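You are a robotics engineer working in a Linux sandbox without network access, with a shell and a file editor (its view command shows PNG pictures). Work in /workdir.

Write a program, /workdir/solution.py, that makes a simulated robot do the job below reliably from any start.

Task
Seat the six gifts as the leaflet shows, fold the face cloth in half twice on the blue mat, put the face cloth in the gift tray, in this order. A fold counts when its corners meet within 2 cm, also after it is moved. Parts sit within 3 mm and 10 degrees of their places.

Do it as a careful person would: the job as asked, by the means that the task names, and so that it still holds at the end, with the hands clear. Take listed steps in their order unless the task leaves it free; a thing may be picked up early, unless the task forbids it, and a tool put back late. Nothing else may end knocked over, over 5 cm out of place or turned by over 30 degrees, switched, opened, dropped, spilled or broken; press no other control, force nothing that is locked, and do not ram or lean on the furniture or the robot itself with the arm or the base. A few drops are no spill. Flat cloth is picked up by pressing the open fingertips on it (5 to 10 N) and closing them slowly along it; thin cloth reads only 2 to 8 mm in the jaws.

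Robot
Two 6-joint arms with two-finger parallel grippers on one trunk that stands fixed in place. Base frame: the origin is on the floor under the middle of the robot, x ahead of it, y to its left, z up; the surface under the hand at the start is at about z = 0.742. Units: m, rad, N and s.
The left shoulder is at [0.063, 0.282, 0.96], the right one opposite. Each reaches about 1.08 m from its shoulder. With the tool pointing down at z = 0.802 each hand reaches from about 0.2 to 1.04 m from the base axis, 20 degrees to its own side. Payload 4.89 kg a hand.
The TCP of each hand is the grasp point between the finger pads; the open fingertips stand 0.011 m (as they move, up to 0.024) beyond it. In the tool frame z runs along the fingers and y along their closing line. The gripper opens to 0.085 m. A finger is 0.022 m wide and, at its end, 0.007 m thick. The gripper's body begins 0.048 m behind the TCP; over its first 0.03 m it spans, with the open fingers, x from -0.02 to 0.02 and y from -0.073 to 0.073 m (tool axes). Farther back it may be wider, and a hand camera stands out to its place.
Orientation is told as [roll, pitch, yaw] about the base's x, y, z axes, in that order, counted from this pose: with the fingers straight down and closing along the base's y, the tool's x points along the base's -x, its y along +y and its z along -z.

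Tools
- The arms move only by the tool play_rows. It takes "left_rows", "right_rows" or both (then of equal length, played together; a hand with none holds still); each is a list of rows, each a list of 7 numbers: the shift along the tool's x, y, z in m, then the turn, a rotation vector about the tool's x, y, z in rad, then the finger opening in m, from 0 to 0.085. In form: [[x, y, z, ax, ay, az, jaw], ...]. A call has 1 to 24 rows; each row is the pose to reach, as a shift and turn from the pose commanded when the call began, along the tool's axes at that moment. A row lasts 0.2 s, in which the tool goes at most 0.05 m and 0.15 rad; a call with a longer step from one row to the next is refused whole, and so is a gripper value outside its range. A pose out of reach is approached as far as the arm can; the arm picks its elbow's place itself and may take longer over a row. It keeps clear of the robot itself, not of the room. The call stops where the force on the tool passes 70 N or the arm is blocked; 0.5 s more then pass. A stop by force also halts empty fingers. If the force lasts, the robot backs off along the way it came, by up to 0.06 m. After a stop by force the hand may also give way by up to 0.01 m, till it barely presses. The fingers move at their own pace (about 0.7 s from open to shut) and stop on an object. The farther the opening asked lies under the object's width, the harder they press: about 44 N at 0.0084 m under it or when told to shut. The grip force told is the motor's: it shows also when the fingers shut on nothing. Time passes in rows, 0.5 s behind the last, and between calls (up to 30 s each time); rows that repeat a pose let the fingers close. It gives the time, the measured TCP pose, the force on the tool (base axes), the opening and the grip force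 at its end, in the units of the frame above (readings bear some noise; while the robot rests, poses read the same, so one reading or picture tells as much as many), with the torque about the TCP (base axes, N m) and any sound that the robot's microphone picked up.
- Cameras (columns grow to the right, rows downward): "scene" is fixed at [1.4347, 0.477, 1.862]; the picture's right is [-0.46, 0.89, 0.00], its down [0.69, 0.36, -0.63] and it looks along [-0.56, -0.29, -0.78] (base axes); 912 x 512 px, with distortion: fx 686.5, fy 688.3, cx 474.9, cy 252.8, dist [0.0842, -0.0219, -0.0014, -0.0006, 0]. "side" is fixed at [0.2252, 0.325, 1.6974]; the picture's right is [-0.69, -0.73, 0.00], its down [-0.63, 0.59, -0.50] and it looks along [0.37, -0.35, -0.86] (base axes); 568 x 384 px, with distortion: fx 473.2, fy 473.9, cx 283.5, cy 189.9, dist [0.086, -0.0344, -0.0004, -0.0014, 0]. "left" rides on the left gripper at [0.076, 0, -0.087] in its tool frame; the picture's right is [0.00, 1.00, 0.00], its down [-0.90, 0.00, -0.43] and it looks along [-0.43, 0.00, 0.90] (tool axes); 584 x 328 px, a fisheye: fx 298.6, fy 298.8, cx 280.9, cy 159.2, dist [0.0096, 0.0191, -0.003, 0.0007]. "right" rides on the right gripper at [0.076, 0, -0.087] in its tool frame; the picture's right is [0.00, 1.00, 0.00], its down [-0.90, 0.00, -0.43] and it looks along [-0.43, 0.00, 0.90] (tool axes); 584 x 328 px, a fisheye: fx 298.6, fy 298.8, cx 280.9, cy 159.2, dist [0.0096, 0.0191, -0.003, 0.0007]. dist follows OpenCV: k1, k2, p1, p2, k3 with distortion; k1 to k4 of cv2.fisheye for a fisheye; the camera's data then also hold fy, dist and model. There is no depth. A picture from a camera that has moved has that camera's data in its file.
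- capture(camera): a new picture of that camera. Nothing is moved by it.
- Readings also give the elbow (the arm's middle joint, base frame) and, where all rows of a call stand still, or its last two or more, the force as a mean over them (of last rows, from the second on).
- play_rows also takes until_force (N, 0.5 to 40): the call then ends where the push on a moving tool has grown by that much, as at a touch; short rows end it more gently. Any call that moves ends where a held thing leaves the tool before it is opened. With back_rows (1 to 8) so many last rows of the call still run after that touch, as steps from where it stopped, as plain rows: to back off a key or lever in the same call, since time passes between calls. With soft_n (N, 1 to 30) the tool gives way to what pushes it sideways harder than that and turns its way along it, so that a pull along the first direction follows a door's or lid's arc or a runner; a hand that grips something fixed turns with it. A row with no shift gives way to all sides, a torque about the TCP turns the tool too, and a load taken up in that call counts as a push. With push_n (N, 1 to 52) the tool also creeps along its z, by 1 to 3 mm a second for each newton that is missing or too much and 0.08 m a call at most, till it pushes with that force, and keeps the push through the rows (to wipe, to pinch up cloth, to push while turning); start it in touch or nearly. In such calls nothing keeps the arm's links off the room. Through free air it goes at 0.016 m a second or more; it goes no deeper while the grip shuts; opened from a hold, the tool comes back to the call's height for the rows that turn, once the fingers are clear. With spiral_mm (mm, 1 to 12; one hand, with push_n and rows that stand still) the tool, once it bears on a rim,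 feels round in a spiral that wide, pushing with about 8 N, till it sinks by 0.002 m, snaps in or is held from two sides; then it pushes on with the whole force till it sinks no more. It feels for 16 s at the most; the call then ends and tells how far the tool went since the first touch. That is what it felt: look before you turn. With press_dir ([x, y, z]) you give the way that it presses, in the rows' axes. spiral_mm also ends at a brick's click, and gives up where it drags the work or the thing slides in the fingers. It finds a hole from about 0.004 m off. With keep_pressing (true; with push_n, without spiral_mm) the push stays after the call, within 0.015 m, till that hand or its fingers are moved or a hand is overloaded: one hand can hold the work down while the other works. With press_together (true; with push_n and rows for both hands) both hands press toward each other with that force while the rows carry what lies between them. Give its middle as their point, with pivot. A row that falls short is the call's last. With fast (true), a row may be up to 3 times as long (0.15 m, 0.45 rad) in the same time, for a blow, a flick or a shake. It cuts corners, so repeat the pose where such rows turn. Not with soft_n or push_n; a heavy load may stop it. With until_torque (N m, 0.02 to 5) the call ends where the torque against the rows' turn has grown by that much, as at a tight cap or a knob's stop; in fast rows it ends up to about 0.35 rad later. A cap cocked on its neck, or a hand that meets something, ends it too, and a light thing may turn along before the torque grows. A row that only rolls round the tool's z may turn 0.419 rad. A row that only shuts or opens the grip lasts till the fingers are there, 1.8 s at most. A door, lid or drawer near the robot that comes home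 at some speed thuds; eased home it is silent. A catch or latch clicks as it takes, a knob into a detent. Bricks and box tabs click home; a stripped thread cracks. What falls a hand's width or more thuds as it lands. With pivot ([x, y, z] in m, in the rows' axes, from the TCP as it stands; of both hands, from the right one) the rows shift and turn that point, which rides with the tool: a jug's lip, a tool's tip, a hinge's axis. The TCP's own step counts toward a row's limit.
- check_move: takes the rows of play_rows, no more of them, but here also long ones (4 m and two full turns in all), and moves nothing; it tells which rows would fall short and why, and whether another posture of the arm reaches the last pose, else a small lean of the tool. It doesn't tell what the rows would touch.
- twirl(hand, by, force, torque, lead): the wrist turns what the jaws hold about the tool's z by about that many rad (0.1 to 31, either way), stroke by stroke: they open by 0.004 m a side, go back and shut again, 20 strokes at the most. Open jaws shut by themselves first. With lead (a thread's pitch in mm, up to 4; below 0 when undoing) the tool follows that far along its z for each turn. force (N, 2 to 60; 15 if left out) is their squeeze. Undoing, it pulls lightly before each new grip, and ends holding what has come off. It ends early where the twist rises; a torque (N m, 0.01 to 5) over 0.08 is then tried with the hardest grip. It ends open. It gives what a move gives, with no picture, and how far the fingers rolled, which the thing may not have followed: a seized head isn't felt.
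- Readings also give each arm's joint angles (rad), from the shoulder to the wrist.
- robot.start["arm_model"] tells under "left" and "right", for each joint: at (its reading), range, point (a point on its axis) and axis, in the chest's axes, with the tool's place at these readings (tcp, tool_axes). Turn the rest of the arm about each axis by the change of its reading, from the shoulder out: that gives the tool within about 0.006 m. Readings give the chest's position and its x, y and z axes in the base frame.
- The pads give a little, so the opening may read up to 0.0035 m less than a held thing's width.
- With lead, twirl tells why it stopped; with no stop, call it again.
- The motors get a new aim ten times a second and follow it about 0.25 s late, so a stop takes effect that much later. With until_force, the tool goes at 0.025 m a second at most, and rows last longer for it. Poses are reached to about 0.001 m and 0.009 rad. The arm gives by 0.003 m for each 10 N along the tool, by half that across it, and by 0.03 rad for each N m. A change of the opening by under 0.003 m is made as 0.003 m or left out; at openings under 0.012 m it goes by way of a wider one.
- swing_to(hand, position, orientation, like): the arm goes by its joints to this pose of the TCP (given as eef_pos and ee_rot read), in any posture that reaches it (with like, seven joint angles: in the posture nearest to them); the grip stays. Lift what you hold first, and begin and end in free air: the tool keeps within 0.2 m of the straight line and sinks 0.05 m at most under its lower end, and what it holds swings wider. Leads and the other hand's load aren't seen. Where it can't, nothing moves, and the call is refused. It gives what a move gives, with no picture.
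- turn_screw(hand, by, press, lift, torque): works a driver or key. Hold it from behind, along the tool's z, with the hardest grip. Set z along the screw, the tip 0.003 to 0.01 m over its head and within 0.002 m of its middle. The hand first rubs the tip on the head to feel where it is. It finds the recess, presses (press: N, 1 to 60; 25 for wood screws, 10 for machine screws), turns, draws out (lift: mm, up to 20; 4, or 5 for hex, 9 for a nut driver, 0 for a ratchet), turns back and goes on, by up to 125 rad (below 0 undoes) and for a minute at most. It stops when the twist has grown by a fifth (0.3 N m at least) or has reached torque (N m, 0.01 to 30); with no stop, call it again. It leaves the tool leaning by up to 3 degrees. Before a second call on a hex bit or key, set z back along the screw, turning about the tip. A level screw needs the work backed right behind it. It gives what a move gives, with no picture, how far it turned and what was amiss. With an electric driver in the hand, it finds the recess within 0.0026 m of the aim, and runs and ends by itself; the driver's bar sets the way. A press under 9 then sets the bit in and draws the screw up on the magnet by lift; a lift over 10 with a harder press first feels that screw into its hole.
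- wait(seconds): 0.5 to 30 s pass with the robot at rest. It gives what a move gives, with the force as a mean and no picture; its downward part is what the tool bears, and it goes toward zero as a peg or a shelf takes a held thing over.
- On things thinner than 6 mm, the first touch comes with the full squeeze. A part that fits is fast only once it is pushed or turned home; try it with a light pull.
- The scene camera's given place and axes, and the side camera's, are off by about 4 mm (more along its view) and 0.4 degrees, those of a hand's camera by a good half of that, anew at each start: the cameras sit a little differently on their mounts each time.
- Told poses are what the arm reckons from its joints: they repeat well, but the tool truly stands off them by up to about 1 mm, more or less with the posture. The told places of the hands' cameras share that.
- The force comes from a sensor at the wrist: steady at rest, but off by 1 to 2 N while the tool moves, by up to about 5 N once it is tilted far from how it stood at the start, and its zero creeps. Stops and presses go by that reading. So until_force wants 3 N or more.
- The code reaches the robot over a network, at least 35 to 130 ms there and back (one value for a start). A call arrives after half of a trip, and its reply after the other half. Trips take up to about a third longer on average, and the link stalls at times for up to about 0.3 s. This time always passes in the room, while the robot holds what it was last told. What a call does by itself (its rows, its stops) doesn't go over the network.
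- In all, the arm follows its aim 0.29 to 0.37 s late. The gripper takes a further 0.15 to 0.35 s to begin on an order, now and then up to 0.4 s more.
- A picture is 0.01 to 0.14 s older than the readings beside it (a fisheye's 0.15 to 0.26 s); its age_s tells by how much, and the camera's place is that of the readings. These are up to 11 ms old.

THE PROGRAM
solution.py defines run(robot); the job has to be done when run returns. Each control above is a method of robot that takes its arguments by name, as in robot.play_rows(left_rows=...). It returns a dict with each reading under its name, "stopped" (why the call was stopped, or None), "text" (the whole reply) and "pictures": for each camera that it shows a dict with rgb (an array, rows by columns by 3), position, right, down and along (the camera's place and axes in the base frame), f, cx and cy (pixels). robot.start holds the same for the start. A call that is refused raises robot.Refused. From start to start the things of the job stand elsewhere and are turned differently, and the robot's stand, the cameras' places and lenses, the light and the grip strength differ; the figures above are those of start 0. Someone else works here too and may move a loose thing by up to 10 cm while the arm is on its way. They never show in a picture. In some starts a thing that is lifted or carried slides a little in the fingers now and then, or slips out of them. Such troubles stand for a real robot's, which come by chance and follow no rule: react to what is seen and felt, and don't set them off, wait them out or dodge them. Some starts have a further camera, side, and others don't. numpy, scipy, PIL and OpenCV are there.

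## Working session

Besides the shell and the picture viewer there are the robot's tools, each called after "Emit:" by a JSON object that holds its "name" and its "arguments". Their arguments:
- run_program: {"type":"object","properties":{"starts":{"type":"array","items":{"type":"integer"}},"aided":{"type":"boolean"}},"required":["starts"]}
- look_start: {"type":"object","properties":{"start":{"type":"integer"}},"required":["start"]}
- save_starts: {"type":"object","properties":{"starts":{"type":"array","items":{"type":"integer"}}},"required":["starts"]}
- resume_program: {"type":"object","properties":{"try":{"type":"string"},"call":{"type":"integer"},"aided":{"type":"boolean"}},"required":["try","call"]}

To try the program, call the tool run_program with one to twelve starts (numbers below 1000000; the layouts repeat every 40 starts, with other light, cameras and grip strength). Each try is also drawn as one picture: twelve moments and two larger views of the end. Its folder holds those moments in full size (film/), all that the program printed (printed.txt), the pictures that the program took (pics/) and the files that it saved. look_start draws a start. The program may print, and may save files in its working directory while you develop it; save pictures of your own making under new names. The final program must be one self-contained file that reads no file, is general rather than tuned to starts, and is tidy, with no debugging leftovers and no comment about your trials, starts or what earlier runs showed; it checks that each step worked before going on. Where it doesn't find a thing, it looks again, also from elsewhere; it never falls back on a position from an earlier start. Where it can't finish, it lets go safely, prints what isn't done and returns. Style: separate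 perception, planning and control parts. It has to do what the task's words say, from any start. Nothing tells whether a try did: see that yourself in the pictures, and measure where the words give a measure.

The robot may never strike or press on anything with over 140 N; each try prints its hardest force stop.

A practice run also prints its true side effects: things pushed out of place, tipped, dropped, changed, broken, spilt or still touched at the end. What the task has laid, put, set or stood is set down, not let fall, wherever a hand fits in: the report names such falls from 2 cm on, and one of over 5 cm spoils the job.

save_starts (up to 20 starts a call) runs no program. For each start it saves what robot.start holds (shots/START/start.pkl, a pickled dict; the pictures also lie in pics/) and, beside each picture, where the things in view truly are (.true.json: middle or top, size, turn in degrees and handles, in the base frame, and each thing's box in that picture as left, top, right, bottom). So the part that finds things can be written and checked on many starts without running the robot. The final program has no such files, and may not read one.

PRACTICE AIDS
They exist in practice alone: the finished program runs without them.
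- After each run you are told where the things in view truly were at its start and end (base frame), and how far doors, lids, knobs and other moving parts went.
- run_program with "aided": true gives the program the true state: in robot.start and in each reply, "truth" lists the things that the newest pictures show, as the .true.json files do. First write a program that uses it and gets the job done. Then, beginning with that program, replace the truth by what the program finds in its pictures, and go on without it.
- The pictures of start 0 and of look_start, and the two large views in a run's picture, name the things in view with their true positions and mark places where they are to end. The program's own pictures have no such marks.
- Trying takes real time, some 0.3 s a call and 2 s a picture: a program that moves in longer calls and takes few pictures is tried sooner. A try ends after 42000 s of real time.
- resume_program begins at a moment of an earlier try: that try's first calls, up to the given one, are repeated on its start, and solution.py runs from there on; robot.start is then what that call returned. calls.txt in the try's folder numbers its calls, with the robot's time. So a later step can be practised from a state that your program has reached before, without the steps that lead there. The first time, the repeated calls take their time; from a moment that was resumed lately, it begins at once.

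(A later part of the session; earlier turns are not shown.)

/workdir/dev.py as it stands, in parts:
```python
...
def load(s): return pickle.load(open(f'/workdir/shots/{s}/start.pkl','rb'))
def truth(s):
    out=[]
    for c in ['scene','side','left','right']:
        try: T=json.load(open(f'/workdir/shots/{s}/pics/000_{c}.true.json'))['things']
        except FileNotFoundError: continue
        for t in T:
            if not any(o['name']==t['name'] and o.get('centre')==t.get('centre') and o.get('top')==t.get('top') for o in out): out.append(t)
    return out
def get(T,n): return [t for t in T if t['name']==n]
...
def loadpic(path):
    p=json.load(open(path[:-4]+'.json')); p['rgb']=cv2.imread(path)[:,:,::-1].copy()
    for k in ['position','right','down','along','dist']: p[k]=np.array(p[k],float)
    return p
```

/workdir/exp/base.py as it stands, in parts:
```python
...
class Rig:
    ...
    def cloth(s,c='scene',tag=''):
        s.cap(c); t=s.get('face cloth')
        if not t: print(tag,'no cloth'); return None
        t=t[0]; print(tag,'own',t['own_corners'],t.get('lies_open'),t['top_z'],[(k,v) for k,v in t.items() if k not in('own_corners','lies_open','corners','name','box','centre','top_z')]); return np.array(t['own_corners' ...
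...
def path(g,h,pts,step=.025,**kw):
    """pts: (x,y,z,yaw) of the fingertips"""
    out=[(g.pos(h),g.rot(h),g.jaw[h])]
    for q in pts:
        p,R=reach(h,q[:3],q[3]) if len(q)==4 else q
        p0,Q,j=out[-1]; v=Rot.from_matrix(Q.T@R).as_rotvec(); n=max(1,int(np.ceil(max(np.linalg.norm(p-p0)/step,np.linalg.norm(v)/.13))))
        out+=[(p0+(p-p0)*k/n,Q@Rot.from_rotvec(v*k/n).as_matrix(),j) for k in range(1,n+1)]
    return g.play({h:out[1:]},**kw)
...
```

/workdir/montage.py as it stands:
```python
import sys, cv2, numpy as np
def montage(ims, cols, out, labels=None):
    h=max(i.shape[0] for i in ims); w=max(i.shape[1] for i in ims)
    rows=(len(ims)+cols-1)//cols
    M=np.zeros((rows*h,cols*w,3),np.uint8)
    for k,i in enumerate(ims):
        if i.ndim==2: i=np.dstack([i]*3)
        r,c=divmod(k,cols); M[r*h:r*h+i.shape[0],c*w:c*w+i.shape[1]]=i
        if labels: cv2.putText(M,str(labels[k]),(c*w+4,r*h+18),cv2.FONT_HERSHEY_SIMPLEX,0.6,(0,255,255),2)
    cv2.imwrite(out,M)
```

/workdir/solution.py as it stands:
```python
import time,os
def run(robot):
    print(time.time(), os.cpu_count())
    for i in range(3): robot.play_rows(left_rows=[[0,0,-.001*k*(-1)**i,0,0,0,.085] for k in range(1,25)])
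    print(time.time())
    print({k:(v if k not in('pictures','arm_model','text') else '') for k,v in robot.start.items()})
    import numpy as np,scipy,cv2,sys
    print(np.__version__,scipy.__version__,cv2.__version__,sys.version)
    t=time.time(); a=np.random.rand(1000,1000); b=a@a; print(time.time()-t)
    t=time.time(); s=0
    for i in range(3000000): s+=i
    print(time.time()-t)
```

View /workdir/v/m0.png

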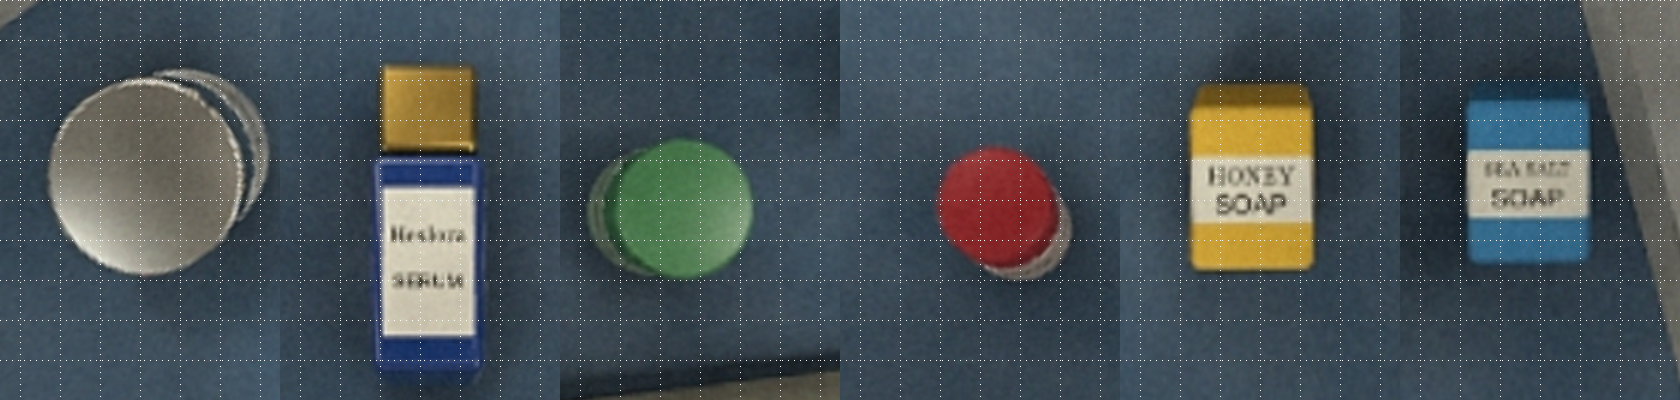

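```bash
cd /workdir && cat > src/00_head.py <<'E'
"""Pack the face care gift tray: seat six gifts, fold the face cloth twice, lay it in the tray.

The file has five parts: the things of the job, geometry, perception, planning and control.
Lengths are in metres, angles in radians, and a flat pose is (x, y, yaw) in the base frame.
"""
import itertools
from collections import namedtuple

import cv2
import numpy as np
from scipy import ndimage
from scipy.spatial.transform import Rotation

# ======================================================================================
# The things of the job
# ======================================================================================

HANDS = ("left", "right")
TABLE = 0.742
MAT = np.array([0.744, 0.456])

# The leaflet is an A3 sheet on a stand that leans back from the mat.
LEAFLET_WIDTH, LEAFLET_DEPTH, LEAFLET_HEIGHT = 0.42, 0.14, 0.263

# In the tray's frame y points from the insert to the compartment for the cloth.
TRAY = np.array([0.21, 0.29])
TRAY_RIM = TABLE + 0.035
TRAY_FLOOR = TABLE + 0.004
INSERT_TOP = TABLE + 0.033
POCKET_FLOOR = TABLE + 0.024
INSERT = (-0.102, 0.102, -0.142, -0.0354)
COMPARTMENT = (-0.099, 0.099, -0.033, 0.139)

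# period: the turn after which a gift looks the same again (0 for a round one).
# pocket: its place in the tray's frame, as the leaflet shows it.
# bands: the colours of its top along its length, as (colour, width, from, to).
Gift = namedtuple("Gift", "name width length height period pocket bands")
GIFTS = (
    Gift("face cream jar", 0.048, 0.048, 0.036, 0, (-0.0705, -0.0883),
         (("white", 0.048, -0.024, 0.024),)),
    Gift("serum bottle", 0.028, 0.075, 0.024, 2 * np.pi, (-0.0157, -0.0884),
         (("yellow", 0.023, 0.017, 0.0375), ("white", 0.023, -0.0295, 0.0078))),
    Gift("eye cream pot", 0.034, 0.034, 0.029, 0, (0.0317, -0.0635),
         (("green", 0.034, -0.017, 0.017),)),
    Gift("lip balm pot", 0.028, 0.028, 0.028, 0, (0.0314, -0.1147),
         (("red", 0.028, -0.014, 0.014),)),
    Gift("honey soap", 0.030, 0.040, 0.025, np.pi, (0.0776, -0.0635),
         (("yellow", 0.03, 0.0083, 0.02), ("white", 0.03, -0.0083, 0.0083),
          ("yellow", 0.03, -0.02, -0.0083))),
    Gift("sea salt soap", 0.030, 0.040, 0.025, np.pi, (0.0776, -0.114),
         (("azure", 0.03, 0.0083, 0.02), ("white", 0.03, -0.0083, 0.0083),
          ("azure", 0.03, -0.02, -0.0083))),
)

CLOTH = 0.25
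LAYER = 0.006


class Unfinished(Exception):
    """A step of the job could not be done."""


E
cat > src/10_geometry.py <<'E'
# ======================================================================================
# Geometry
# ======================================================================================

UP = np.array([0.0, 0.0, 1.0])


def norm(v):
    return np.linalg.norm(v, axis=-1)


def unit(v):
    v = np.asarray(v, float)
    return v / np.maximum(norm(v), 1e-12)[..., None]


def wrap(angle, period=2 * np.pi):
    return (angle + period / 2) % period - period / 2


def heading(v):
    return np.arctan2(v[1], v[0])


def direction(angle):
    return np.stack([np.cos(angle), np.sin(angle)], -1)


def leftward(v):
    return np.stack([-v[..., 1], v[..., 0]], -1)


def turned(points, angle):
    c, s = np.cos(angle), np.sin(angle)
    return np.asarray(points, float) @ np.array([[c, s], [-s, c]])


def to_world(pose, points):
    return turned(points, pose[2]) + pose[:2]


def to_local(pose, points):
    return turned(np.asarray(points, float)[..., :2] - pose[:2], -pose[2])


def at_height(points, z=0.0):
    points = np.asarray(points, float)[..., :2]
    return np.concatenate([points, np.broadcast_to(z, points.shape[:-1])[..., None]], -1)


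def box(x0, x1, y0, y1):
    """The corners of a rectangle, counterclockwise."""
    return np.array([[x0, y0], [x1, y0], [x1, y1], [x0, y1]])


def centred_box(size):
    return box(-size[0] / 2, size[0] / 2, -size[1] / 2, size[1] / 2)


def disc(diameter):
    return direction(np.linspace(0, 2 * np.pi, 48, endpoint=False)) * diameter / 2


def box_distance(pose, size, points):
    """How far points lie outside a rectangle; below zero inside it."""
    over = np.abs(to_local(pose, points)) - np.asarray(size) / 2
    return norm(np.maximum(over, 0)) + np.minimum(over.max(-1), 0)


def along_outline(polygon, spacing, trim=0.0):
    """Points on a counterclockwise polygon with their outward normals."""
    points, normals = [], []
    for a, b in zip(polygon, np.roll(polygon, -1, 0)):
        way, length = unit(b - a), norm(b - a) - 2 * trim
        count = max(1, int(round(length / spacing)))
        points += [a + way * (trim + length * (k + 0.5) / count) for k in range(count)]
        normals += [-leftward(way)] * count
    return np.array(points), np.array(normals)


E
cat > src/20_see.py <<'E'
# ======================================================================================
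# Perception
# ======================================================================================

# Chroma is (log red/green, log blue/green). Pictures are balanced so that the mat has this one.
MAT_CHROMA = np.array([-0.23, 0.19])

# Each colour: hue and its tolerance in degrees, least and most saturation, least and most
# log brightness over the mat's.
COLOURS = {
    "mat": (140, 25, 0.16, 0.45, -0.9, 0.4),
    "purple": (62, 22, 0.22, 0.9, -1.0, 1.0),
    "cream": (290, 45, 0.07, 0.35, -0.1, 2.0),
    "pink": (12, 24, 0.17, 0.75, -1.0, 2.0),
    "white": (0, 180, -1.0, 0.18, -0.1, 2.0),
    "green": (218, 28, 0.2, 3.0, -0.8, 2.0),
    "red": (4, 22, 0.5, 3.0, -1.0, 2.0),
    "yellow": (285, 25, 0.3, 3.0, -1.0, 2.0),
    "azure": (155, 18, 0.46, 3.0, -0.5, 2.0),
}


class View:
    """A picture with its camera's model and its balanced colours."""

    def __init__(self, picture, balance=None, mount=None, opening=None):
        self.picture = picture
        self.origin = np.array(picture["position"], float)
        self.axes = np.array([picture[k] for k in ("right", "down", "along")], float)
        self.mount = np.zeros(6) if mount is None else mount
        self.rgb = np.asarray(picture["rgb"], np.float32)
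        logs = np.log(cv2.GaussianBlur(self.rgb, (0, 0), 0.7) + 4)
        tone = np.dstack([logs[..., 0] - logs[..., 1], logs[..., 2] - logs[..., 1], logs.mean(-1)])
        self.balance = self._balance(tone, balance)
        self.tone = (tone - self.balance).astype(np.float32)
        self.clear = np.ones(tone.shape[:2], np.float32)
        if opening is not None:
            self._hide_fingers(opening)
        self._masks = {}

    @staticmethod
    def _balance(tone, earlier):
        pixels = tone[::3, ::3].reshape(-1, 3)
        centre = MAT_CHROMA
        for radius in (0.16, 0.1, 0.08):
            near = pixels[norm(pixels[:, :2] - centre[:2]) < radius]
            if len(near) < 0.03 * len(pixels):
                return np.array([0.0, 0.0, 4.65]) if earlier is None else earlier
            centre = np.median(near, 0)
        return centre - [*MAT_CHROMA, 0.0]

    def _hide_fingers(self, opening):
        tool = self.axes.T @ CAMERA_AXES
        half, tip = opening / 2, finger_reach(opening)
        pad = itertools.product((-0.014, 0.014), (half - 0.002, half + 0.014), (tip + 0.003, -0.02))
        link = [(x, y, z) for x in (-0.022, 0.022) for y, z in (
            (half, tip - 0.036), (half + 0.03, tip - 0.036), (0.078, -0.055), (0.0, -0.06))]
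        for part, side in itertools.product((list(pad), link), (1, -1)):
            corners = self.origin + (np.array(part) * [1, side, 1] - CAMERA_PLACE) @ tool.T
            hull = cv2.convexHull(self.project(corners).astype(np.int32))
            cv2.fillConvexPoly(self.clear, hull, 0.0)

    def project(self, points, mount=None):
        """The pixels at which points of the base frame appear."""
        mount = self.mount if mount is None else mount
        seen = (np.asarray(points, float) - self.origin) @ self.axes.T - mount[:3]
        x, y, z = np.moveaxis(seen + np.cross(seen, mount[3:]), -1, 0)
        lens = self.picture
        k = list(lens.get("dist", ())) + [0.0] * 5
        if lens.get("model") == "fisheye":
            off_axis = np.maximum(np.hypot(x, y), 1e-9)
            angle = np.minimum(np.arctan2(off_axis, z), 1.6)
            t = angle ** 2
            scale = angle * (1 + t * (k[0] + t * (k[1] + t * (k[2] + t * k[3])))) / off_axis
            u, v = x * scale, y * scale
        else:
            a, b = np.clip(np.stack([x, y]) / np.maximum(z, 1e-3), -3, 3)
            t = np.minimum(a * a + b * b, 2.0)
            scale = 1 + t * (k[0] + t * (k[1] + t * k[4]))
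            u = a * scale + 2 * k[2] * a * b + k[3] * (t + 2 * a * a)
            v = b * scale + 2 * k[3] * a * b + k[2] * (t + 2 * b * b)
        return np.stack([lens["f"] * u + lens["cx"], lens.get("fy", lens["f"]) * v + lens["cy"]], -1)

    def mask(self, colour):
        """Where the picture has this colour; "seen" is all that the fingers leave clear."""
        if colour == "seen":
            return self.clear
        if colour not in self._masks:
            hue, spread, pale, vivid, dark, bright = COLOURS[colour]
            u, v, level = np.moveaxis(self.tone, -1, 0)
            strength = np.hypot(u, v)
            self._masks[colour] = self.clear * (
                (np.abs(wrap(np.arctan2(v, u) - np.radians(hue))) <= np.radians(spread))
                & (strength > pale) & (strength < vivid) & (level > dark) & (level < bright))
        return self._masks[colour]


def sample(image, pixels):
    pixels = pixels.astype(np.float32)
    return cv2.remap(image, pixels[..., 0], pixels[..., 1], cv2.INTER_LINEAR)


class Chart:
    """A grid on a level plane, onto which pictures are drawn as if seen from straight above."""

    def __init__(self, pose, size, cell):
        self.pose, self.cell = np.asarray(pose, float), cell
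        self.half = np.round(np.asarray(size) / 2 / cell).astype(int)
        columns, rows = (np.arange(2 * h + 1) for h in self.half)
        self.points = self.place(np.stack(np.meshgrid(columns, rows), -1))

    def place(self, cells):
        return to_world(self.pose, (np.asarray(cells) - self.half) * self.cell)

    def cells(self, points):
        return to_local(self.pose, points) / self.cell + self.half

    def draw(self, view, colours, z):
        pixels = view.project(at_height(self.points, z))
        return {colour: sample(view.mask(colour), pixels) for colour in colours}

    def cover(self, layer, polygon, angle):
        """For each cell: the layer's sum under the polygon put there, as an area."""
        corners = turned(polygon, angle - self.pose[2]) / self.cell
        reach = np.ceil(np.abs(corners).max(0)).astype(int)
        fine = np.zeros(4 * (2 * reach[::-1] + 1), np.float32)
        cv2.fillConvexPoly(fine, np.round((corners + reach) * 4 + 1.5).astype(np.int32), 1.0)
        kernel = cv2.resize(fine, None, fx=0.25, fy=0.25, interpolation=cv2.INTER_AREA)
        kernel *= area(polygon) / kernel.sum()
        return cv2.filter2D(layer, -1, kernel, borderType=cv2.BORDER_CONSTANT)

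    def best(self, score, angles):
        """The pose with the highest score, where score(angle) rates every cell."""
        found = []
        for angle in angles:
            _, top, _, cell = cv2.minMaxLoc(score(angle))
            found.append((top, np.array([*self.place(cell), angle])))
        return max(found, key=lambda f: f[0])

    def search(self, score, period, step):
        if not period:
            return self.best(score, [0.0])
        _, pose = self.best(score, np.arange(0, period, step))
        return self.best(score, pose[2] + np.linspace(-0.8, 0.8, 9) * step)


def area(polygon):
    return cv2.contourArea(np.asarray(polygon, np.float32))


def find_mat(views):
    chart = Chart((0.75, 0.0, 0.0), (1.5, 2.0), 0.005)
    layers = [chart.draw(view, ("mat", "seen"), TABLE) for view in views]
    blue, seen = (np.max([layer[k] for layer in layers], 0) for k in ("mat", "seen"))
    votes = 1.6 * blue - 0.6 * seen
    score, pose = chart.search(lambda a: chart.cover(votes, centred_box(MAT), a), np.pi, 0.05)
    return pose if score > 0.3 * MAT.prod() else None


def find_tray(view, mat):
    chart = Chart(mat, MAT + 0.2, 0.003)
    layer = chart.draw(view, ("purple", "cream", "mat"), INSERT_TOP)
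    insert, compartment = box(*INSERT), box(*COMPARTMENT)

    def score(angle):
        purple = chart.cover(layer["purple"] - layer["mat"], insert, angle) / area(insert)
        cream = chart.cover(layer["cream"] - layer["mat"], compartment, angle) / area(compartment)
        return purple * (0.75 + 0.25 * cream)

    return chart.search(score, 2 * np.pi, 0.1)


def find_leaflet(views, mat):
    """The middle of the leaflet's foot; the pose's y points away from the mat."""
    rim, outward = along_outline(box(-0.5, 0.5, 0, 1), 0.1)
    spots = np.stack([rim - 0.04 * outward, rim + 0.04 * outward])
    flat, z = spots * [LEAFLET_WIDTH, LEAFLET_DEPTH], TABLE + spots[..., 1] * LEAFLET_HEIGHT
    poses = [np.array([*to_world(mat, (x, side * (MAT[1] / 2 + gap))),
                       mat[2] + twist + (side < 0) * np.pi])
             for side in (1, -1) for x in np.arange(-0.3, 0.31, 0.015)
             for gap in np.arange(-0.01, 0.061, 0.01) for twist in np.arange(-0.12, 0.121, 0.03)]
    points = np.array([at_height(to_world(pose, flat), z) for pose in poses])
    scores = np.zeros(len(poses))
    for view in views:
        pixels = view.project(points).reshape(len(poses), -1, 2)
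        paper = view.mask("white") * np.clip(view.tone[..., 2], 0, 0.6)
        bright, seen = (sample(image, pixels).reshape(len(poses), 2, -1)
                        for image in (paper, view.clear))
        scores += (np.clip(bright[:, 0] - bright[:, 1], -0.2, 0.2) * seen.min(1)).mean(1) / 0.2
    return scores.max(), poses[scores.argmax()]


def top_outline(gift, margin=0.0):
    if not gift.period:
        return disc(gift.width + 2 * margin)
    return centred_box(np.array([gift.width, gift.length]) + 2 * margin)


def band_outline(gift, band):
    _, width, start, end = band
    return box(-width / 2, width / 2, start, end) if gift.period else disc(width)


def find_gift(view, gift, chart, foot=TABLE, allowed=1.0):
    """Match the colours of the gift's top; gives a score from 0 to 1 and the pose."""
    own = {band[0] for band in gift.bands}
    layer = chart.draw(view, own | {"seen"}, foot + gift.height)
    alike = np.max([layer[colour] for colour in own] + [0.6 * (1 - layer["seen"])], 0)
    inner, outer = top_outline(gift, 0.003), top_outline(gift, 0.011)

    def score(angle):
        shares = [chart.cover(layer[band[0]], band_outline(gift, band), angle)
                  / area(band_outline(gift, band)) for band in gift.bands]
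        around = chart.cover(alike, outer, angle) - chart.cover(alike, inner, angle)
        inside = np.prod(np.clip(shares, 0, 1), 0) ** (1 / len(shares))
        return np.float32(allowed * inside * (1 - around / (area(outer) - area(inner))))

    return chart.search(score, gift.period, 0.2)


E
cat > src/40_plan.py <<'E'
CAMERA_PLACE = np.array([0.076, 0.0, -0.087])
CAMERA_AXES = np.array([[0.0, 1.0, 0.0], [-0.9024, 0.0, -0.431], [-0.431, 0.0, 0.9024]])
def finger_reach(opening):
    """How far the fingertips stand beyond the TCP."""
    return np.sqrt(0.057 ** 2 - (opening / 2 - 0.0063) ** 2) - 0.033
E
cat > build.py <<'E'
import glob,sys
s=''.join(open(f).read() for f in sorted(glob.glob('/workdir/src/*.py')))
open('/workdir/sol.py','w').write(s)
if len(sys.argv)>1:
    open('/workdir/solution.py','w').write(s+''.join('\n'+open(f).read() for f in sys.argv[1:] if f!='final'))
E
cat > t/survey.py <<'E'
import sys,time; sys.path.insert(0,'/workdir')
from dev import *
from sol import *
from multiprocessing import Pool
cv2.setNumThreads(1)
def f(s):
    S=load(s); T=truth(s); t0=time.time()
    V={c:View(p,opening=.085 if c in HANDS else None) for c,p in S['pictures'].items() if c!='side' or len(sys.argv)>1}
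    mat=find_mat(list(V.values())); m=get(T,'blue mat')[0]
    o=f"{s} mat {norm(mat[:2]-m['top'][:2])*1000:.0f} {wrap(np.degrees(mat[2])-m['yaw'],180):.0f}"
    tr=[t for t in get(T,'gift tray') if 'centre' in t][0]
    sc,tray=max((find_tray(v,mat) for v in V.values()),key=lambda x:x[0]); o+=f" tray {sc:.2f} {norm(tray[:2]-tr['centre'][:2])*1000:.0f} {wrap(np.degrees(tray[2])-tr['yaw'],360):.0f}"
    sc,lf=find_leaflet(list(V.values()),mat); L=get(T,'gift leaflet'); o+=f' leaf {sc:.2f} '
    o+=f"{(to_local(lf,L[0]['centre'])*1000).round().astype(int)} {wrap(np.degrees(lf[2])-L[0]['yaw'],360):.0f} |" if L else str(lf)
    ch=Chart(mat,MAT+.02,.002); al=box_distance(tray,TRAY,ch.points)>.005
    for g in GIFTS:
        sc,p=max((find_gift(v,g,ch,allowed=al) for v in V.values()),key=lambda x:x[0])
        e=min([norm(p[:2]-t['centre'][:2]) for t in get(T,g.name if 'soap' not in g.name else 'guest soap')]+[9]); o+=f' {sc:.2f}'+(f'(!{e*1000:.0f})' if e>.025 else '')
    return o+f' {time.time()-t0:.0f}s'
with Pool(2) as P:
    for o in P.map(f,range(40)): print(o)
E
python build.py && OMP_NUM_THREADS=1 python t/survey.py
```

```text
0 mat 16 0 tray 0.86 18 1 leaf 0.85 [ 30 100] 1 | 0.85 0.91 0.91 0.94 0.51 0.77 8s
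1 mat 11 -1 tray 0.93 2 -1 leaf 0.82 [ 18 100] -2 | 0.89 0.94 0.85 0.95 0.73 0.73 8s
2 mat 6 0 tray 0.95 15 1 leaf 1.08 [ 7 92] 0 | 0.91 0.88 0.82 0.95 0.66 0.65 8s
3 mat 10 -0 tray 0.93 7 0 leaf 1.10 [12 95] -2 | 0.83 0.93 0.90 0.95 0.77 0.73 8s
4 mat 10 -1 tray 0.90 7 -1 leaf 0.81 [ 16 100] -1 | 0.74 0.89 0.99 0.97 0.70 0.67 8s
5 mat 1 1 tray 0.94 2 -0 leaf 0.81 [-10 102] -2 | 0.87 0.87 0.78 0.95 0.69 0.67 8s
6 mat 2 -1 tray 0.91 7 -0 leaf 0.97 [  6 100] 0 | 0.67(!467) 0.91 0.94 0.96 0.68 0.82 8s
7 mat 11 -0 tray 0.95 22 0 leaf 1.07 [  9 111] 4 | 0.76 0.85 0.75 0.96 0.71 0.73 8s
8 mat 10 0 tray 0.94 15 1 leaf 0.85 [214  88] 7 | 0.71(!465) 0.89 0.98 0.97 0.72 0.79 8s
9 mat 7 -0 tray 0.92 3 0 leaf 1.37 [ -3 101] 1 | 0.95 0.88 0.85 0.91 0.46 0.44 8s
10 mat 2 -1 tray 0.93 11 1 leaf 1.25 [ 8 94] -2 | 0.80 0.90 0.94 0.89 0.69 0.69 8s
11 mat 1 0 tray 0.92 3 0 leaf 0.95 [ 2 99] -1 | 0.92 0.87 0.91 0.94 0.69 0.73 8s
12 mat 7 0 tray 0.95 8 0 leaf 1.03 [ 1 93] 0 | 0.92 0.81 0.98 0.97 0.73 0.81 8s
13 mat 13 -1 tray 0.95 9 -1 leaf 0.68 [1.0637 0.2231 4.8816] 0.87 0.85 0.78 0.94 0.67 0.66 8s
14 mat 9 1 tray 0.92 7 -1 leaf 0.94 [18 92] -2 | 0.91 0.95 0.90 0.97 0.72 0.82 8s
15 mat 8 1 tray 0.93 9 0 leaf 0.94 [-1 92] 1 | 0.89 0.91 0.88 0.97 0.85 0.68 8s
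16 mat 4 1 tray 0.95 12 -1 leaf 0.78 [0.5883 0.0647 1.46  ] 0.82 0.55(!77) 0.95 0.96 0.62 0.68 8s
17 mat 9 0 tray 0.93 6 0 leaf 0.83 [166 120] 2 | 0.92 0.93 0.87 0.95 0.69 0.64 8s
18 mat 14 -0 tray 0.91 15 1 leaf 0.93 [ 7 94] 4 | 0.90 0.85 0.83 0.95 0.70 0.59 8s
19 mat 4 1 tray 0.94 11 2 leaf 0.94 [ -2 100] -1 | 0.94 0.91 0.91 0.96 0.87 0.75 8s
20 mat 9 0 tray 0.94 12 0 leaf 0.93 [11 91] 0 | 0.89 0.90 0.74 0.94 0.71 0.82 8s
21 mat 6 0 tray 0.93 7 1 leaf 0.97 [  5 102] -0 | 0.87 0.92 0.83 0.93 0.85 0.83 8s
22 mat 5 -1 tray 0.97 11 2 leaf 1.35 [ 9 99] -2 | 0.92 0.87 0.77 0.95 0.58 0.74 8s
23 mat 15 -0 tray 0.89 12 1 leaf 0.68 [182 123] -0 | 0.95 0.93 0.83 0.98 0.87 0.72 8s
24 mat 11 1 tray 0.94 19 1 leaf 0.92 [-2 88] 5 | 0.86 0.89 0.92 0.96 0.60 0.78 8s
25 mat 11 -0 tray 0.96 16 2 leaf 1.05 [  7 101] -1 | 0.90 0.88 0.79 0.96 0.57 0.82 8s
26 mat 8 0 tray 0.92 5 1 leaf 1.27 [ 2 94] 1 | 0.87 0.81 0.88 0.95 0.68 0.71 8s
27 mat 9 0 tray 0.92 13 0 leaf 1.08 [ 28 109] 5 | 0.95 0.92 0.92 0.97 0.67 0.85 8s
28 mat 3 1 tray 0.93 17 -1 leaf 0.97 [  3 109] 4 | 0.88 0.87 0.78 0.95 0.68 0.81 8s
29 mat 3 -0 tray 0.88 4 -0 leaf 1.07 [  7 101] -1 | 0.83 0.90 0.90 0.96 0.86 0.65 8s
30 mat 3 0 tray 0.90 8 -2 leaf 1.31 [11 97] -4 | 0.84 0.94 0.97 0.96 0.79 0.83 8s
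31 mat 4 -1 tray 0.92 5 0 leaf 1.04 [ 7 97] -1 | 0.82 0.90 0.88 0.94 0.69 0.76 8s
32 mat 12 0 tray 0.94 11 -1 leaf 1.09 [ 8 97] -1 | 0.92 0.91 0.80 0.96 0.61 0.80 8s
33 mat 9 -1 tray 0.94 7 -1 leaf 1.16 [-20 104] 0 | 0.96 0.81 0.82 0.95 0.61 0.79 8s
34 mat 4 -1 tray 0.92 16 1 leaf 1.08 [ 5 98] 0 | 0.69(!47) 0.84 0.78 0.91 0.58 0.74 8s
35 mat 9 0 tray 0.93 16 2 leaf 1.35 [ -3 102] 1 | 0.98 0.85 0.95 0.94 0.82 0.78 8s
36 mat 7 -1 tray 0.92 8 -1 leaf 1.04 [ 12 106] -2 | 0.89 0.90 0.87 0.95 0.75 0.85 8s
37 mat 13 -0 tray 0.94 12 -0 leaf 0.73 [ 12 114] 2 | 0.94 0.92 0.83 0.95 0.69 0.80 8s
38 mat 5 -0 tray 0.91 8 -0 leaf 1.31 [ 1 98] -1 | 0.87 0.91 0.78 0.97 0.63 0.67 8s
39 mat 18 -0 tray 0.94 26 -0 leaf 0.81 [ 6 99] -1 | 0.93 0.84 0.96 0.93 0.67 0.54 8s
```

```bash
cd /workdir && sed -i 's/^from scipy import ndimage/from scipy import ndimage\nfrom scipy.optimize import least_squares/; s/(("white", 0.048, -0.024, 0.024),)/(("silver", 0.048, -0.024, 0.024),)/' src/00_head.py && python - <<'E'
import re
p='/workdir/src/20_see.py'; s=open(p).read()
s=s.replace('''    "green": (218''','''    "silver": (0, 180, -1.0, 0.18, -0.3, 2.0),
    "green": (218''')
s=s.replace('''

class View:''','''
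# Mixes of red, green and blue that are higher on a colour than on what may lie around it.
CONTRASTS = {
    "purple": (0, -1, 1), "silver": (0, 1, -1), "white": (0.25, 0, 0.25), "green": (-0.5, 1, -0.5),
    "red": (0.5, -0.5, 0), "yellow": (0.25, 0.25, -0.5), "azure": (-0.7, 0.2, 0.5),
}


class View:''')
s=s.replace('''        return self._masks[colour]
''','''        return self._masks[colour]

    def contrast(self, colour):
        red, blue, level = self.balance
        gains = np.exp((red + blue) / 3 - level - np.array([red, 0.0, blue]))
        return self.rgb @ np.float32(gains * CONTRASTS[colour])
''')
s+='''Edge = namedtuple("Edge", "points normals z colour")


def trace_edge(view, edge, pose, span):
    """Look for a modelled edge along its normals.

    Gives the pixels found, the normals in the picture, which points are in view and which of
    those show an edge.
    """
    steps = np.linspace(-span, span, 2 * int(span / 0.00025) + 1)
    lines = edge.points[:, None] + edge.normals[:, None] * steps[:, None]
    pixels = view.project(at_height(to_world(pose, lines), edge.z))
    fall = -ndimage.gaussian_filter1d(sample(view.contrast(edge.colour), pixels), 2.5, order=1)
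    peak = np.clip(fall.argmax(1), 1, len(steps) - 2)
    rows = np.arange(len(peak))
    before, top, after = (fall[rows, peak + k] for k in (-1, 0, 1))
    across = (pixels[rows, peak + 1] - pixels[rows, peak - 1]) / 2
    fraction = np.clip((after - before) / np.maximum(2 * (2 * top - before - after), 1e-9), -1, 1)
    in_view = sample(view.clear, pixels).min(1) > 0.99
    found = pixels[rows, peak] + fraction[:, None] * across
    return found, unit(across), in_view, in_view & (top > 0.012)


def fit_edges(views, edges, pose, spans, fit_mount=False):
    """Refine a pose, and if asked the camera's mount, so that modelled edges meet those seen.

    Gives the share of the edges in view that agree with the fit, the pose and the mount.
    """
    guess = np.concatenate([pose, views[0].mount])
    doubt = np.array([0.01, 0.01, 0.2] + [0.001] * 3 + [0.002] * 3)[:9 if fit_mount else 3]
    change = np.zeros(len(doubt))

    def state(change):
        return guess + np.pad(change * doubt, (0, 9 - len(doubt)))

    def misses(change):
        q = state(change)
        return np.concatenate([
            ((view.project(at_height(to_world(q, edge.points), edge.z), q[3:]) - found)
             * across).sum(1)[shown] for view, edge, found, across, _, shown in traces])

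    for span in spans:
        traces = []
        for view in views:
            view.mount = state(change)[3:]
            traces += [(view, edge, *trace_edge(view, edge, state(change), span)) for edge in edges]
        change = least_squares(lambda c: np.concatenate([misses(c), 0.2 * c]), change,
                               loss="soft_l1" if span > 0.004 else "cauchy").x
    in_view = sum(trace[4].sum() for trace in traces)
    agreeing = (np.abs(misses(change)) < 1.2).sum()
    return agreeing / max(in_view, 12), state(change)[:3], state(change)[3:]


def tray_edges():
    return [Edge(*along_outline(box(*INSERT), 0.003, 0.004), INSERT_TOP, "purple")]


def gift_edges(gift, pose, foot, camera):
    """The edges of a gift's top, less those whose side shows behind them."""
    edges, top = [], foot + gift.height
    for band in gift.bands:
        points, normals = along_outline(band_outline(gift, band), 0.0015, 0.002 * bool(gift.period))
        slant = ((to_local(pose, camera) - points) * normals).sum(1) / (camera[2] - top)
        inner = box_distance(np.zeros(3), (gift.width, gift.length), points + 0.002 * normals) < 0
        keep = (slant < 0.05) | (inner & bool(gift.period))
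        edges.append(Edge(points[keep], normals[keep], top, band[0]))
    return edges


def measure_gift(view, gift, pose, foot):
    edges = gift_edges(gift, pose, foot, view.origin)
    return fit_edges([view], edges, pose, (0.005, 0.003, 0.002))[:2]


'''
open(p,'w').write(s)
E
cat > src/40_plan.py <<'E'
# ======================================================================================
# Planning
# ======================================================================================

# A pose of a tool: the TCP's position, the tool's axes as columns, and the finger opening.
Pose = namedtuple("Pose", "position axes opening")

OPEN = 0.085
CAMERA_PLACE = np.array([0.076, 0.0, -0.087])
CAMERA_AXES = np.array([[0.0, 1.0, 0.0], [-0.9024, 0.0, -0.431], [-0.431, 0.0, 0.9024]])
SIDE = {"left": 1, "right": -1}
ARM_BASE = {hand: np.array([0.06, 0.42 * side, 0.96]) for hand, side in SIDE.items()}
UPPER_ARM, FOREARM, WRIST_OFFSET, WRIST_LINK, TOOL_LENGTH = 0.425, 0.392, 0.134, 0.1, 0.242
ROLL_LIMIT = 2.98

Posture = namedtuple("Posture", "slack roll centres radii")


def finger_reach(opening):
    """How far the fingertips stand beyond the TCP."""
    return np.sqrt(0.057 ** 2 - (opening / 2 - 0.0063) ** 2) - 0.033


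def tool_axes(yaw, pitch=0.0, roll=0.0):
    """Unturned, the fingers point down, close along y and have the camera on their -x side."""
    return Rotation.from_euler("xyz", [roll, pitch, yaw]).as_matrix() * [-1, 1, -1]


def leaned(axes, toward, angle):
    """The same tool with its wrist tipped toward a level direction."""
    return Rotation.from_rotvec([-toward[1] * angle, toward[0] * angle, 0]).as_matrix() @ axes


def tips_at(point, axes, opening):
    """The pose that has the middle between the fingertips at a point."""
    return Pose(np.asarray(point) - finger_reach(opening) * axes[:, 2], axes, opening)


def tips(pose):
    return pose.position + finger_reach(pose.opening) * pose.axes[:, 2]


def shifted(pose, shift):
    return pose._replace(position=pose.position + shift)


def camera_on(target, distance, yaw, pitch=0.0):
    axes = tool_axes(yaw, pitch)
    return Pose(target - axes @ (CAMERA_PLACE + distance * CAMERA_AXES[2]), axes, OPEN)


def rest_pose(hand):
    return Pose(np.array([0.42, 0.42 * SIDE[hand], 1.2]), tool_axes(0.0), OPEN)


def cross(a, b):
    return np.array([a[1] * b[2] - a[2] * b[1], a[2] * b[0] - a[0] * b[2], a[0] * b[1] - a[1] * b[0]])


def wrist_frame(hand, position, along):
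    """The wrist's centre, the normal of the arm's plane and the last link before the tool."""
    centre = position - TOOL_LENGTH * along
    out = centre - ARM_BASE[hand]
    swing = heading(out) + SIDE[hand] * np.arcsin(min(1.0, WRIST_OFFSET / norm(out[:2])))
    normal = np.array([-np.sin(swing), np.cos(swing), 0.0])
    return centre, normal, unit(cross(along, normal))


def posture(hand, pose):
    """The arm's spare reach, its wrist roll, and balls that cover it from fingers to elbow."""
    x, z = pose.axes[:, 0], pose.axes[:, 2]
    centre, normal, link = wrist_frame(hand, pose.position, z)
    bend = centre - WRIST_LINK * link
    wrist = bend + SIDE[hand] * WRIST_OFFSET * normal
    span, way = norm(wrist - ARM_BASE[hand]), unit(wrist - ARM_BASE[hand])
    ahead = np.clip((UPPER_ARM ** 2 - FOREARM ** 2 + span ** 2) / (2 * span), 0, UPPER_ARM)
    elbow = ARM_BASE[hand] + ahead * way + np.sqrt(UPPER_ARM ** 2 - ahead ** 2) * cross(way, normal)
    finger, knuckle = pose.opening / 2 + 0.005, 0.04 + pose.opening / 8
    gripper = np.array([[0, finger, 0.005], [0, -finger, 0.005], [0, knuckle, -0.065],
                        [0, -knuckle, -0.065], [0.085, 0, -0.105], [0, 0, -0.11], [0, 0, -0.175]])
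    centres = np.vstack([pose.position + gripper @ pose.axes.T, centre, bend, (bend + wrist) / 2,
                         np.linspace(wrist, elbow, 8)])
    radii = np.array([0.013, 0.013, 0.026, 0.026, 0.035, 0.045, 0.045, 0.058, 0.058, 0.045, 0.058]
                     + [0.045] * 6 + [0.07])
    roll = np.arctan2(cross(link, x) @ z, -link @ x)
    return Posture(min(UPPER_ARM + FOREARM - span, span - 0.17), roll, centres, radii)


def sweep(hand, start, goal, share):
    """A pose on the straight way between two, with the wrist rolling within its range."""
    rolls = [posture(hand, pose).roll for pose in (start, goal)]
    poses = []
    for t in share:
        position = start.position + t * (goal.position - start.position)
        z = unit((1 - t) * start.axes[:, 2] + t * goal.axes[:, 2])
        link, roll = wrist_frame(hand, position, z)[2], rolls[0] + t * (rolls[1] - rolls[0])
        x = np.sin(roll) * cross(z, link) - np.cos(roll) * link
        poses.append(Pose(position, np.stack([x, cross(z, x), z], 1), goal.opening))
    return poses


def turn_between(a, b):
    return np.arccos(np.clip((np.trace(a.axes.T @ b.axes) - 1) / 2, -1, 1))


def arm_gap(a, b):
    return (norm(a.centres[:, None] - b.centres) - a.radii[:, None] - b.radii).min()


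class Bench:
    """What is known of the things on the table."""

    def __init__(self):
        self.mat = self.tray = None
        self.leaflets = []
        self.gifts = {}
        self.cloth = np.zeros((0, 2))

    def room(self, arm):
        """How far an arm stays from the leaflet, and all but its fingers from the table."""
        gaps = [(arm.centres[2:, 2] - arm.radii[2:]).min() - TABLE + 0.01]
        for pose, width in self.leaflets:
            x, y = to_local(pose, arm.centres).T
            profile = np.stack([y - LEAFLET_DEPTH, arm.centres[:, 2] - TABLE - LEAFLET_HEIGHT], 1)
            slope = unit([LEAFLET_DEPTH, LEAFLET_HEIGHT])
            faces = np.maximum(profile @ leftward(slope), profile @ [0.97, 0.24])
            over_top = (profile @ slope > 0) & (profile @ [-0.24, 0.97] > 0)
            across, beside = np.where(over_top, norm(profile), faces), np.abs(x) - width / 2
            outside = np.hypot(np.maximum(across, 0), np.maximum(beside, 0))
            gaps.append((outside - arm.radii).min())
        return min(gaps)

    def margin(self, hand, pose, other=None):
        """The least of spare reach, spare wrist roll and spare room; a pose is good above zero."""
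        arm = posture(hand, pose)
        spare = [arm.slack - 0.008, 0.1 * (ROLL_LIMIT - abs(arm.roll)), self.room(arm) - 0.015]
        return min(spare + ([arm_gap(arm, other) - 0.02] if other else []))

    def route(self, hand, start, goal, other):
        """Poses that lead through free air to the goal: straight, or else by a detour."""
        def least(way):
            return min(self.margin(hand, pose, other) for a, b in zip([start] + way, way)
                       for pose in sweep(hand, a, b, np.linspace(0.1, 1, 10)))

        def drawn_in(pose, z, pull):
            inward = at_height(unit((ARM_BASE[hand] - pose.position)[:2]))
            position = at_height(pose.position, max(z, pose.position[2])) + pull * inward
            return Pose(position, pose.axes, goal.opening)

        needed = min(0.0, self.margin(hand, start, other), self.margin(hand, goal, other)) - 0.002
        ways = [[goal]]
        for z, pull in itertools.product((0.95, 1.08, 1.15), (0.0, 0.08, 0.16)):
            first, last = drawn_in(start, z, pull), drawn_in(goal, z, pull)
            ways += [[first, goal], [last, goal], [first, last, goal]]
        return next((way for way in ways if least(way) > needed), None)


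def best_choice(choices, rate):
    rated = [(rate(choice), k) for k, choice in enumerate(choices)]
    return choices[max(rated)[1]] if rated and np.isfinite(max(rated)[0]) else None


def plan_look(bench, hands, target, distance, yaws, now):
    """A hand and its pose to look at a point from as straight above as its reach allows."""
    def rate(choice):
        hand, pose, pitch = choice
        if bench.margin(hand, pose) < 0.005:
            return -np.inf
        travel = norm(pose.position - now[hand].position) + 0.05 * turn_between(pose, now[hand])
        return pitch - 0.5 * travel

    choices = [(hand, camera_on(target, distance, yaw, pitch), pitch) for hand in hands
               for yaw in yaws for pitch in (0.15, 0.0, -0.15, -0.3, -0.5)]
    choice = best_choice(choices, rate)
    return choice and choice[:2]


E
cat > src/60_control.py <<'E'
# ======================================================================================
# Control
# ======================================================================================

ALL_YAWS = np.radians(np.arange(-180, 180, 30))


class Setback(Exception):
    """A move did not go as planned; the step has to look again and start over."""


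class Arms:
    """Moves the two hands and keeps their latest readings."""

    def __init__(self, robot, bench):
        self.robot, self.bench, self.readings = robot, bench, robot.start
        self.openings = {hand: min(OPEN, max(0.0, self.width(hand))) for hand in HANDS}

    def width(self, hand):
        return self.readings[hand + "_width"]

    def force(self, hand):
        return np.array(self.readings[hand + "_ft_force"])

    def pose(self, hand):
        roll, pitch, yaw = self.readings[hand + "_ee_rot"]
        return Pose(np.array(self.readings[hand + "_eef_pos"]), tool_axes(yaw, pitch, roll),
                    self.openings[hand])

    def poses(self):
        return {hand: self.pose(hand) for hand in HANDS}

    def play(self, paths, **options):
        """Play one pose a row for each hand; tells whether a touch that was asked for ended it."""
        for first in range(0, len(next(iter(paths.values()))), 24):
            rows = {}
            for hand, path in paths.items():
                now = self.pose(hand)
                rows[hand + "_rows"] = [np.concatenate([
                    (pose.position - now.position) @ now.axes,
                    Rotation.from_matrix(now.axes.T @ pose.axes).as_rotvec(),
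                    [np.clip(pose.opening, 0, OPEN)]]).tolist() for pose in path[first:first + 24]]
            try:
                self.readings = self.robot.play_rows(**rows, **options)
            except self.robot.Refused as refusal:
                raise Setback(f"a move was refused: {refusal}") from refusal
            self.openings.update({hand: rows[hand + "_rows"][-1][6] for hand in paths})
            stopped = self.readings["stopped"]
            if stopped and "until_force" in options and "as was asked" in stopped:
                return True
            if stopped:
                raise Setback(stopped)
        return False

    def follow(self, ways, step=0.04, turn=0.13, **options):
        """Lead the hands together along straight lines through their poses."""
        paths = {hand: [self.pose(hand)] for hand in ways}
        for goals in zip(*ways.values()):
            count, excess = 1, np.inf
            while excess > 1:
                share = np.linspace(0, 1, count + 1)
                legs = [sweep(hand, paths[hand][-1], goal, share) for hand, goal in zip(ways, goals)]
                excess = max(max(norm(a.position - b.position) / step, turn_between(a, b) / turn)
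                             for leg in legs for a, b in zip(leg, leg[1:]))
                count = max(count + 1, int(count * excess))
            for hand, leg in zip(ways, legs):
                paths[hand] += leg[1:]
        return self.play({hand: path[1:] for hand, path in paths.items()}, **options)

    def move(self, hand, *way, **options):
        return self.follow({hand: way}, **options)

    def grip(self, hand, opening):
        self.move(hand, self.pose(hand)._replace(opening=opening))

    def rise(self, hand, z):
        """Lift the fingertips to at least a height, drawing the arm in if it is at full stretch."""
        now = self.pose(hand)
        if tips(now)[2] < z - 0.005:
            goal = shifted(now, UP * (z - tips(now)[2]))
            lacking = max(0.0, 0.01 - posture(hand, goal).slack)
            self.move(hand, shifted(goal, lacking * unit(ARM_BASE[hand] - goal.position)))

    def travel(self, hand, goal):
        """Go to a pose through free air, sending the other arm to rest if it is in the way."""
        other = HANDS[hand == "left"]
        self.rise(hand, min(TABLE + 0.09, tips(goal)[2]))
        for may_send in (True, False):
            beside = posture(other, self.pose(other))
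            way = self.bench.route(hand, self.pose(hand), goal, beside)
            if way and arm_gap(posture(hand, goal), beside) > 0.01:
                break
            if not may_send or norm(goal.position - rest_pose(hand).position) < 0.01:
                raise Setback(f"the {hand} arm has no free way")
            self.rest(other)
        self.move(hand, *way)
        now = self.pose(hand)
        if norm(now.position - goal.position) > 0.012 or turn_between(now, goal) > 0.08:
            raise Setback(f"the {hand} hand fell short")

    def rest(self, hand):
        if norm(self.pose(hand).position - rest_pose(hand).position) > 0.02:
            self.travel(hand, rest_pose(hand))


class Eyes:
    """Takes pictures, moving a hand where that is needed, and keeps the bench up to date."""

    def __init__(self, robot, arms, bench):
        self.robot, self.arms, self.bench = robot, arms, bench
        self.fixed = [name for name in robot.start["pictures"] if name not in HANDS] or ["scene"]
        self.balances, self.mounts = {}, {}

    def view(self, camera, picture=None):
        if picture is None:
            picture = self.robot.capture(camera=camera)["pictures"][camera]
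        view = View(picture, self.balances.get(camera), self.mounts.get(camera),
                    self.arms.width(camera) if camera in HANDS else None)
        self.balances[camera] = view.balance
        return view

    def look_at(self, target, distance, hands=HANDS, yaws=ALL_YAWS):
        plan = plan_look(self.bench, hands, target, distance, yaws, self.arms.poses())
        if plan is None:
            return None
        self.arms.travel(*plan)
        return self.view(plan[0])

    def look_around(self):
        """Views of the mat from one place after another."""
        for camera in self.fixed:
            yield self.view(camera)
        for spot in ((0, 0), (-0.22, 0), (0.22, 0), (-0.1, 0.15), (-0.1, -0.15)):
            view = self.look_at(at_height(to_world(self.bench.mat, spot), TABLE), 0.42)
            if view:
                yield view

    def survey(self):
        """Find the mat, the leaflet and the tray; gives the views that were used."""
        bench = self.bench
        views = [self.view(*item) for item in self.robot.start["pictures"].items()]
        bench.mat = find_mat(views) if views else None
        if bench.mat is None:
            for hand in HANDS:
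                self.arms.rise(hand, rest_pose(hand).position[2])
                views.append(self.view(hand))
                self.arms.rest(hand)
            views += [self.view(camera) for camera in self.fixed]
            bench.mat = find_mat(views)
        if bench.mat is None:
            raise Unfinished("the blue mat was not found")
        # Until the leaflet is found, the arms keep off both long sides of the mat.
        bench.leaflets = [(np.array([*to_world(bench.mat, (0, side * MAT[1] / 2)),
                                     bench.mat[2] + (side < 0) * np.pi]), MAT[0]) for side in (1, -1)]
        for hand in HANDS:
            self.arms.rise(hand, TABLE + LEAFLET_HEIGHT + 0.04)
        overview = self.look_at(at_height(bench.mat, TABLE), 0.46)
        views += [overview] if overview else []
        bench.leaflets = [(find_leaflet(views, bench.mat)[1], LEAFLET_WIDTH + 0.06)]
        self.find_tray(views)
        return views

    def find_tray(self, views=()):
        found = [find_tray(view, self.bench.mat) for view in views]
        further = (find_tray(view, self.bench.mat) for view in self.look_around())
        for score, pose in itertools.chain(sorted(found, key=lambda f: -f[0]), further):
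            if score > 0.4:
                self.bench.tray = pose
                return
        raise Unfinished("the gift tray was not found")


E
cat > exp/d1.py <<'E'
import pickle
def run(robot):
    bench=Bench(); arms=Arms(robot,bench); eyes=Eyes(robot,arms,bench)
    eyes.survey()
    c=at_height(to_world(bench.tray,(0,-.089)),INSERT_TOP); log=[]
    for hand in HANDS:
        y0=heading(c-ARM_BASE[hand])
        for dy,d in ((-1.6,.22),(0,.3),(0,.17),(1.6,.22)):
            try: v=eyes.look_at(c,d,[hand],y0+dy+np.array([-.3,0,.3]))
            except Setback as e: print(hand,dy,e); continue
            if v is None: print(hand,dy,'none')
    print(arms.readings['time'])
E
python build.py exp/d1.py && python - <<'E'
from dev import *; from sol import *
for s in (0,5,2):
    S=load(s)
    for h in HANDS:
        r=S[h+'_ee_rot']; P=posture(h,Pose(np.array(S[h+'_eef_pos']),tool_axes(r[2],r[1],r[0]),.085)); print(P.centres[-1],S[h+'_elbow'],P.roll,S[h+'_joint angles'][-1])
ims=[]
for f,w in (('017',.053),('024',.027),('004',.073)):
    v=View(loadpic(f'runs/005_start23/pics/{f}_left.png'),opening=w); im=v.rgb[...,::-1].astype(np.uint8).copy(); im[v.clear<.5,2]+=80; ims.append(im)
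montage(ims,3,'v/m0.png',['']*3)
E
```

```text
[0.1567 0.4219 1.3739] [0.157, 0.415, 1.3741] -0.019833405499801504 -0.021
[ 0.1114 -0.4146  1.3819] [0.1111, -0.408, 1.382] -0.10523076989336454 0.105
[-0.042   0.3436  1.3655] [-0.038, 0.3379, 1.3661] -0.6428648698861656 -0.644
[ 0.195  -0.349   1.3567] [0.192, -0.3428, 1.357] -0.4798911100684167 0.482
[0.1869 0.3584 1.3609] [0.1841, 0.3519, 1.361] 0.4520228317319216 0.452
[-0.0313 -0.3819  1.3733] [-0.0288, -0.3749, 1.373] 0.39732872924837326 -0.396
```

View /workdir/v/m0.png

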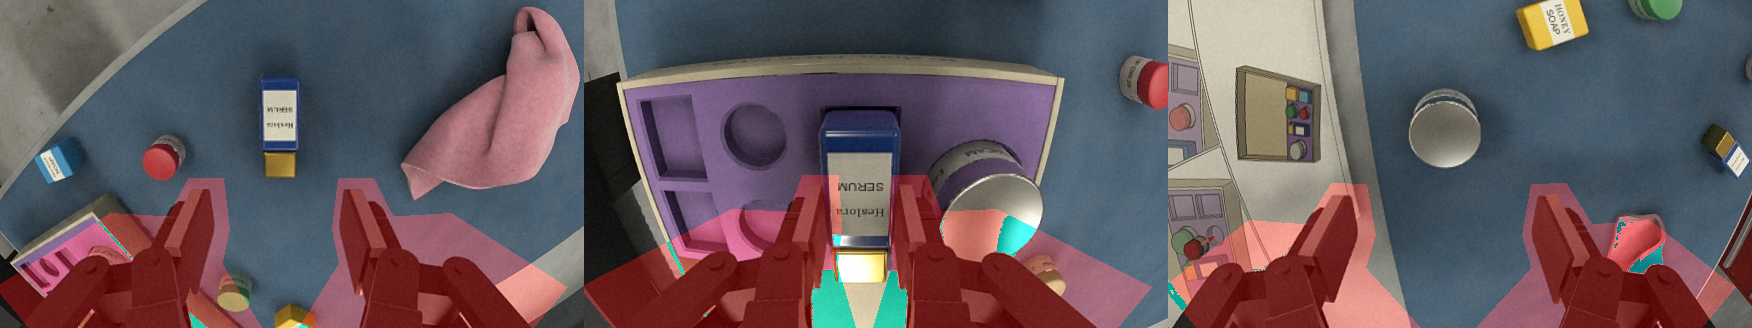

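```bash
cd /workdir && python - <<'E'
p='/workdir/src/20_see.py'; s=open(p).read()
a=s.index('        pad = itertools'); b=s.index('            corners = self.origin')
s=s[:a]+'''        pad = [(x, y, z) for x in (-0.0125, 0.013) for y, z in (
            (half - 0.001, tip + 0.002), (half + 0.01, tip + 0.002), (half + 0.016, -0.02),
            (half - 0.001, -0.02))]
        link = [(x, y, z) for x in (-0.014, 0.016) for y, z in (
            (half, tip - 0.04), (half + 0.022, tip - 0.04), (0.072, -0.06), (0.012, -0.06))]
        for part, side in itertools.product((pad, link), (1, -1)):
'''+s[b:]
open(p,'w').write(s)
E
python build.py exp/d1.py
```

```text
(no output)
```

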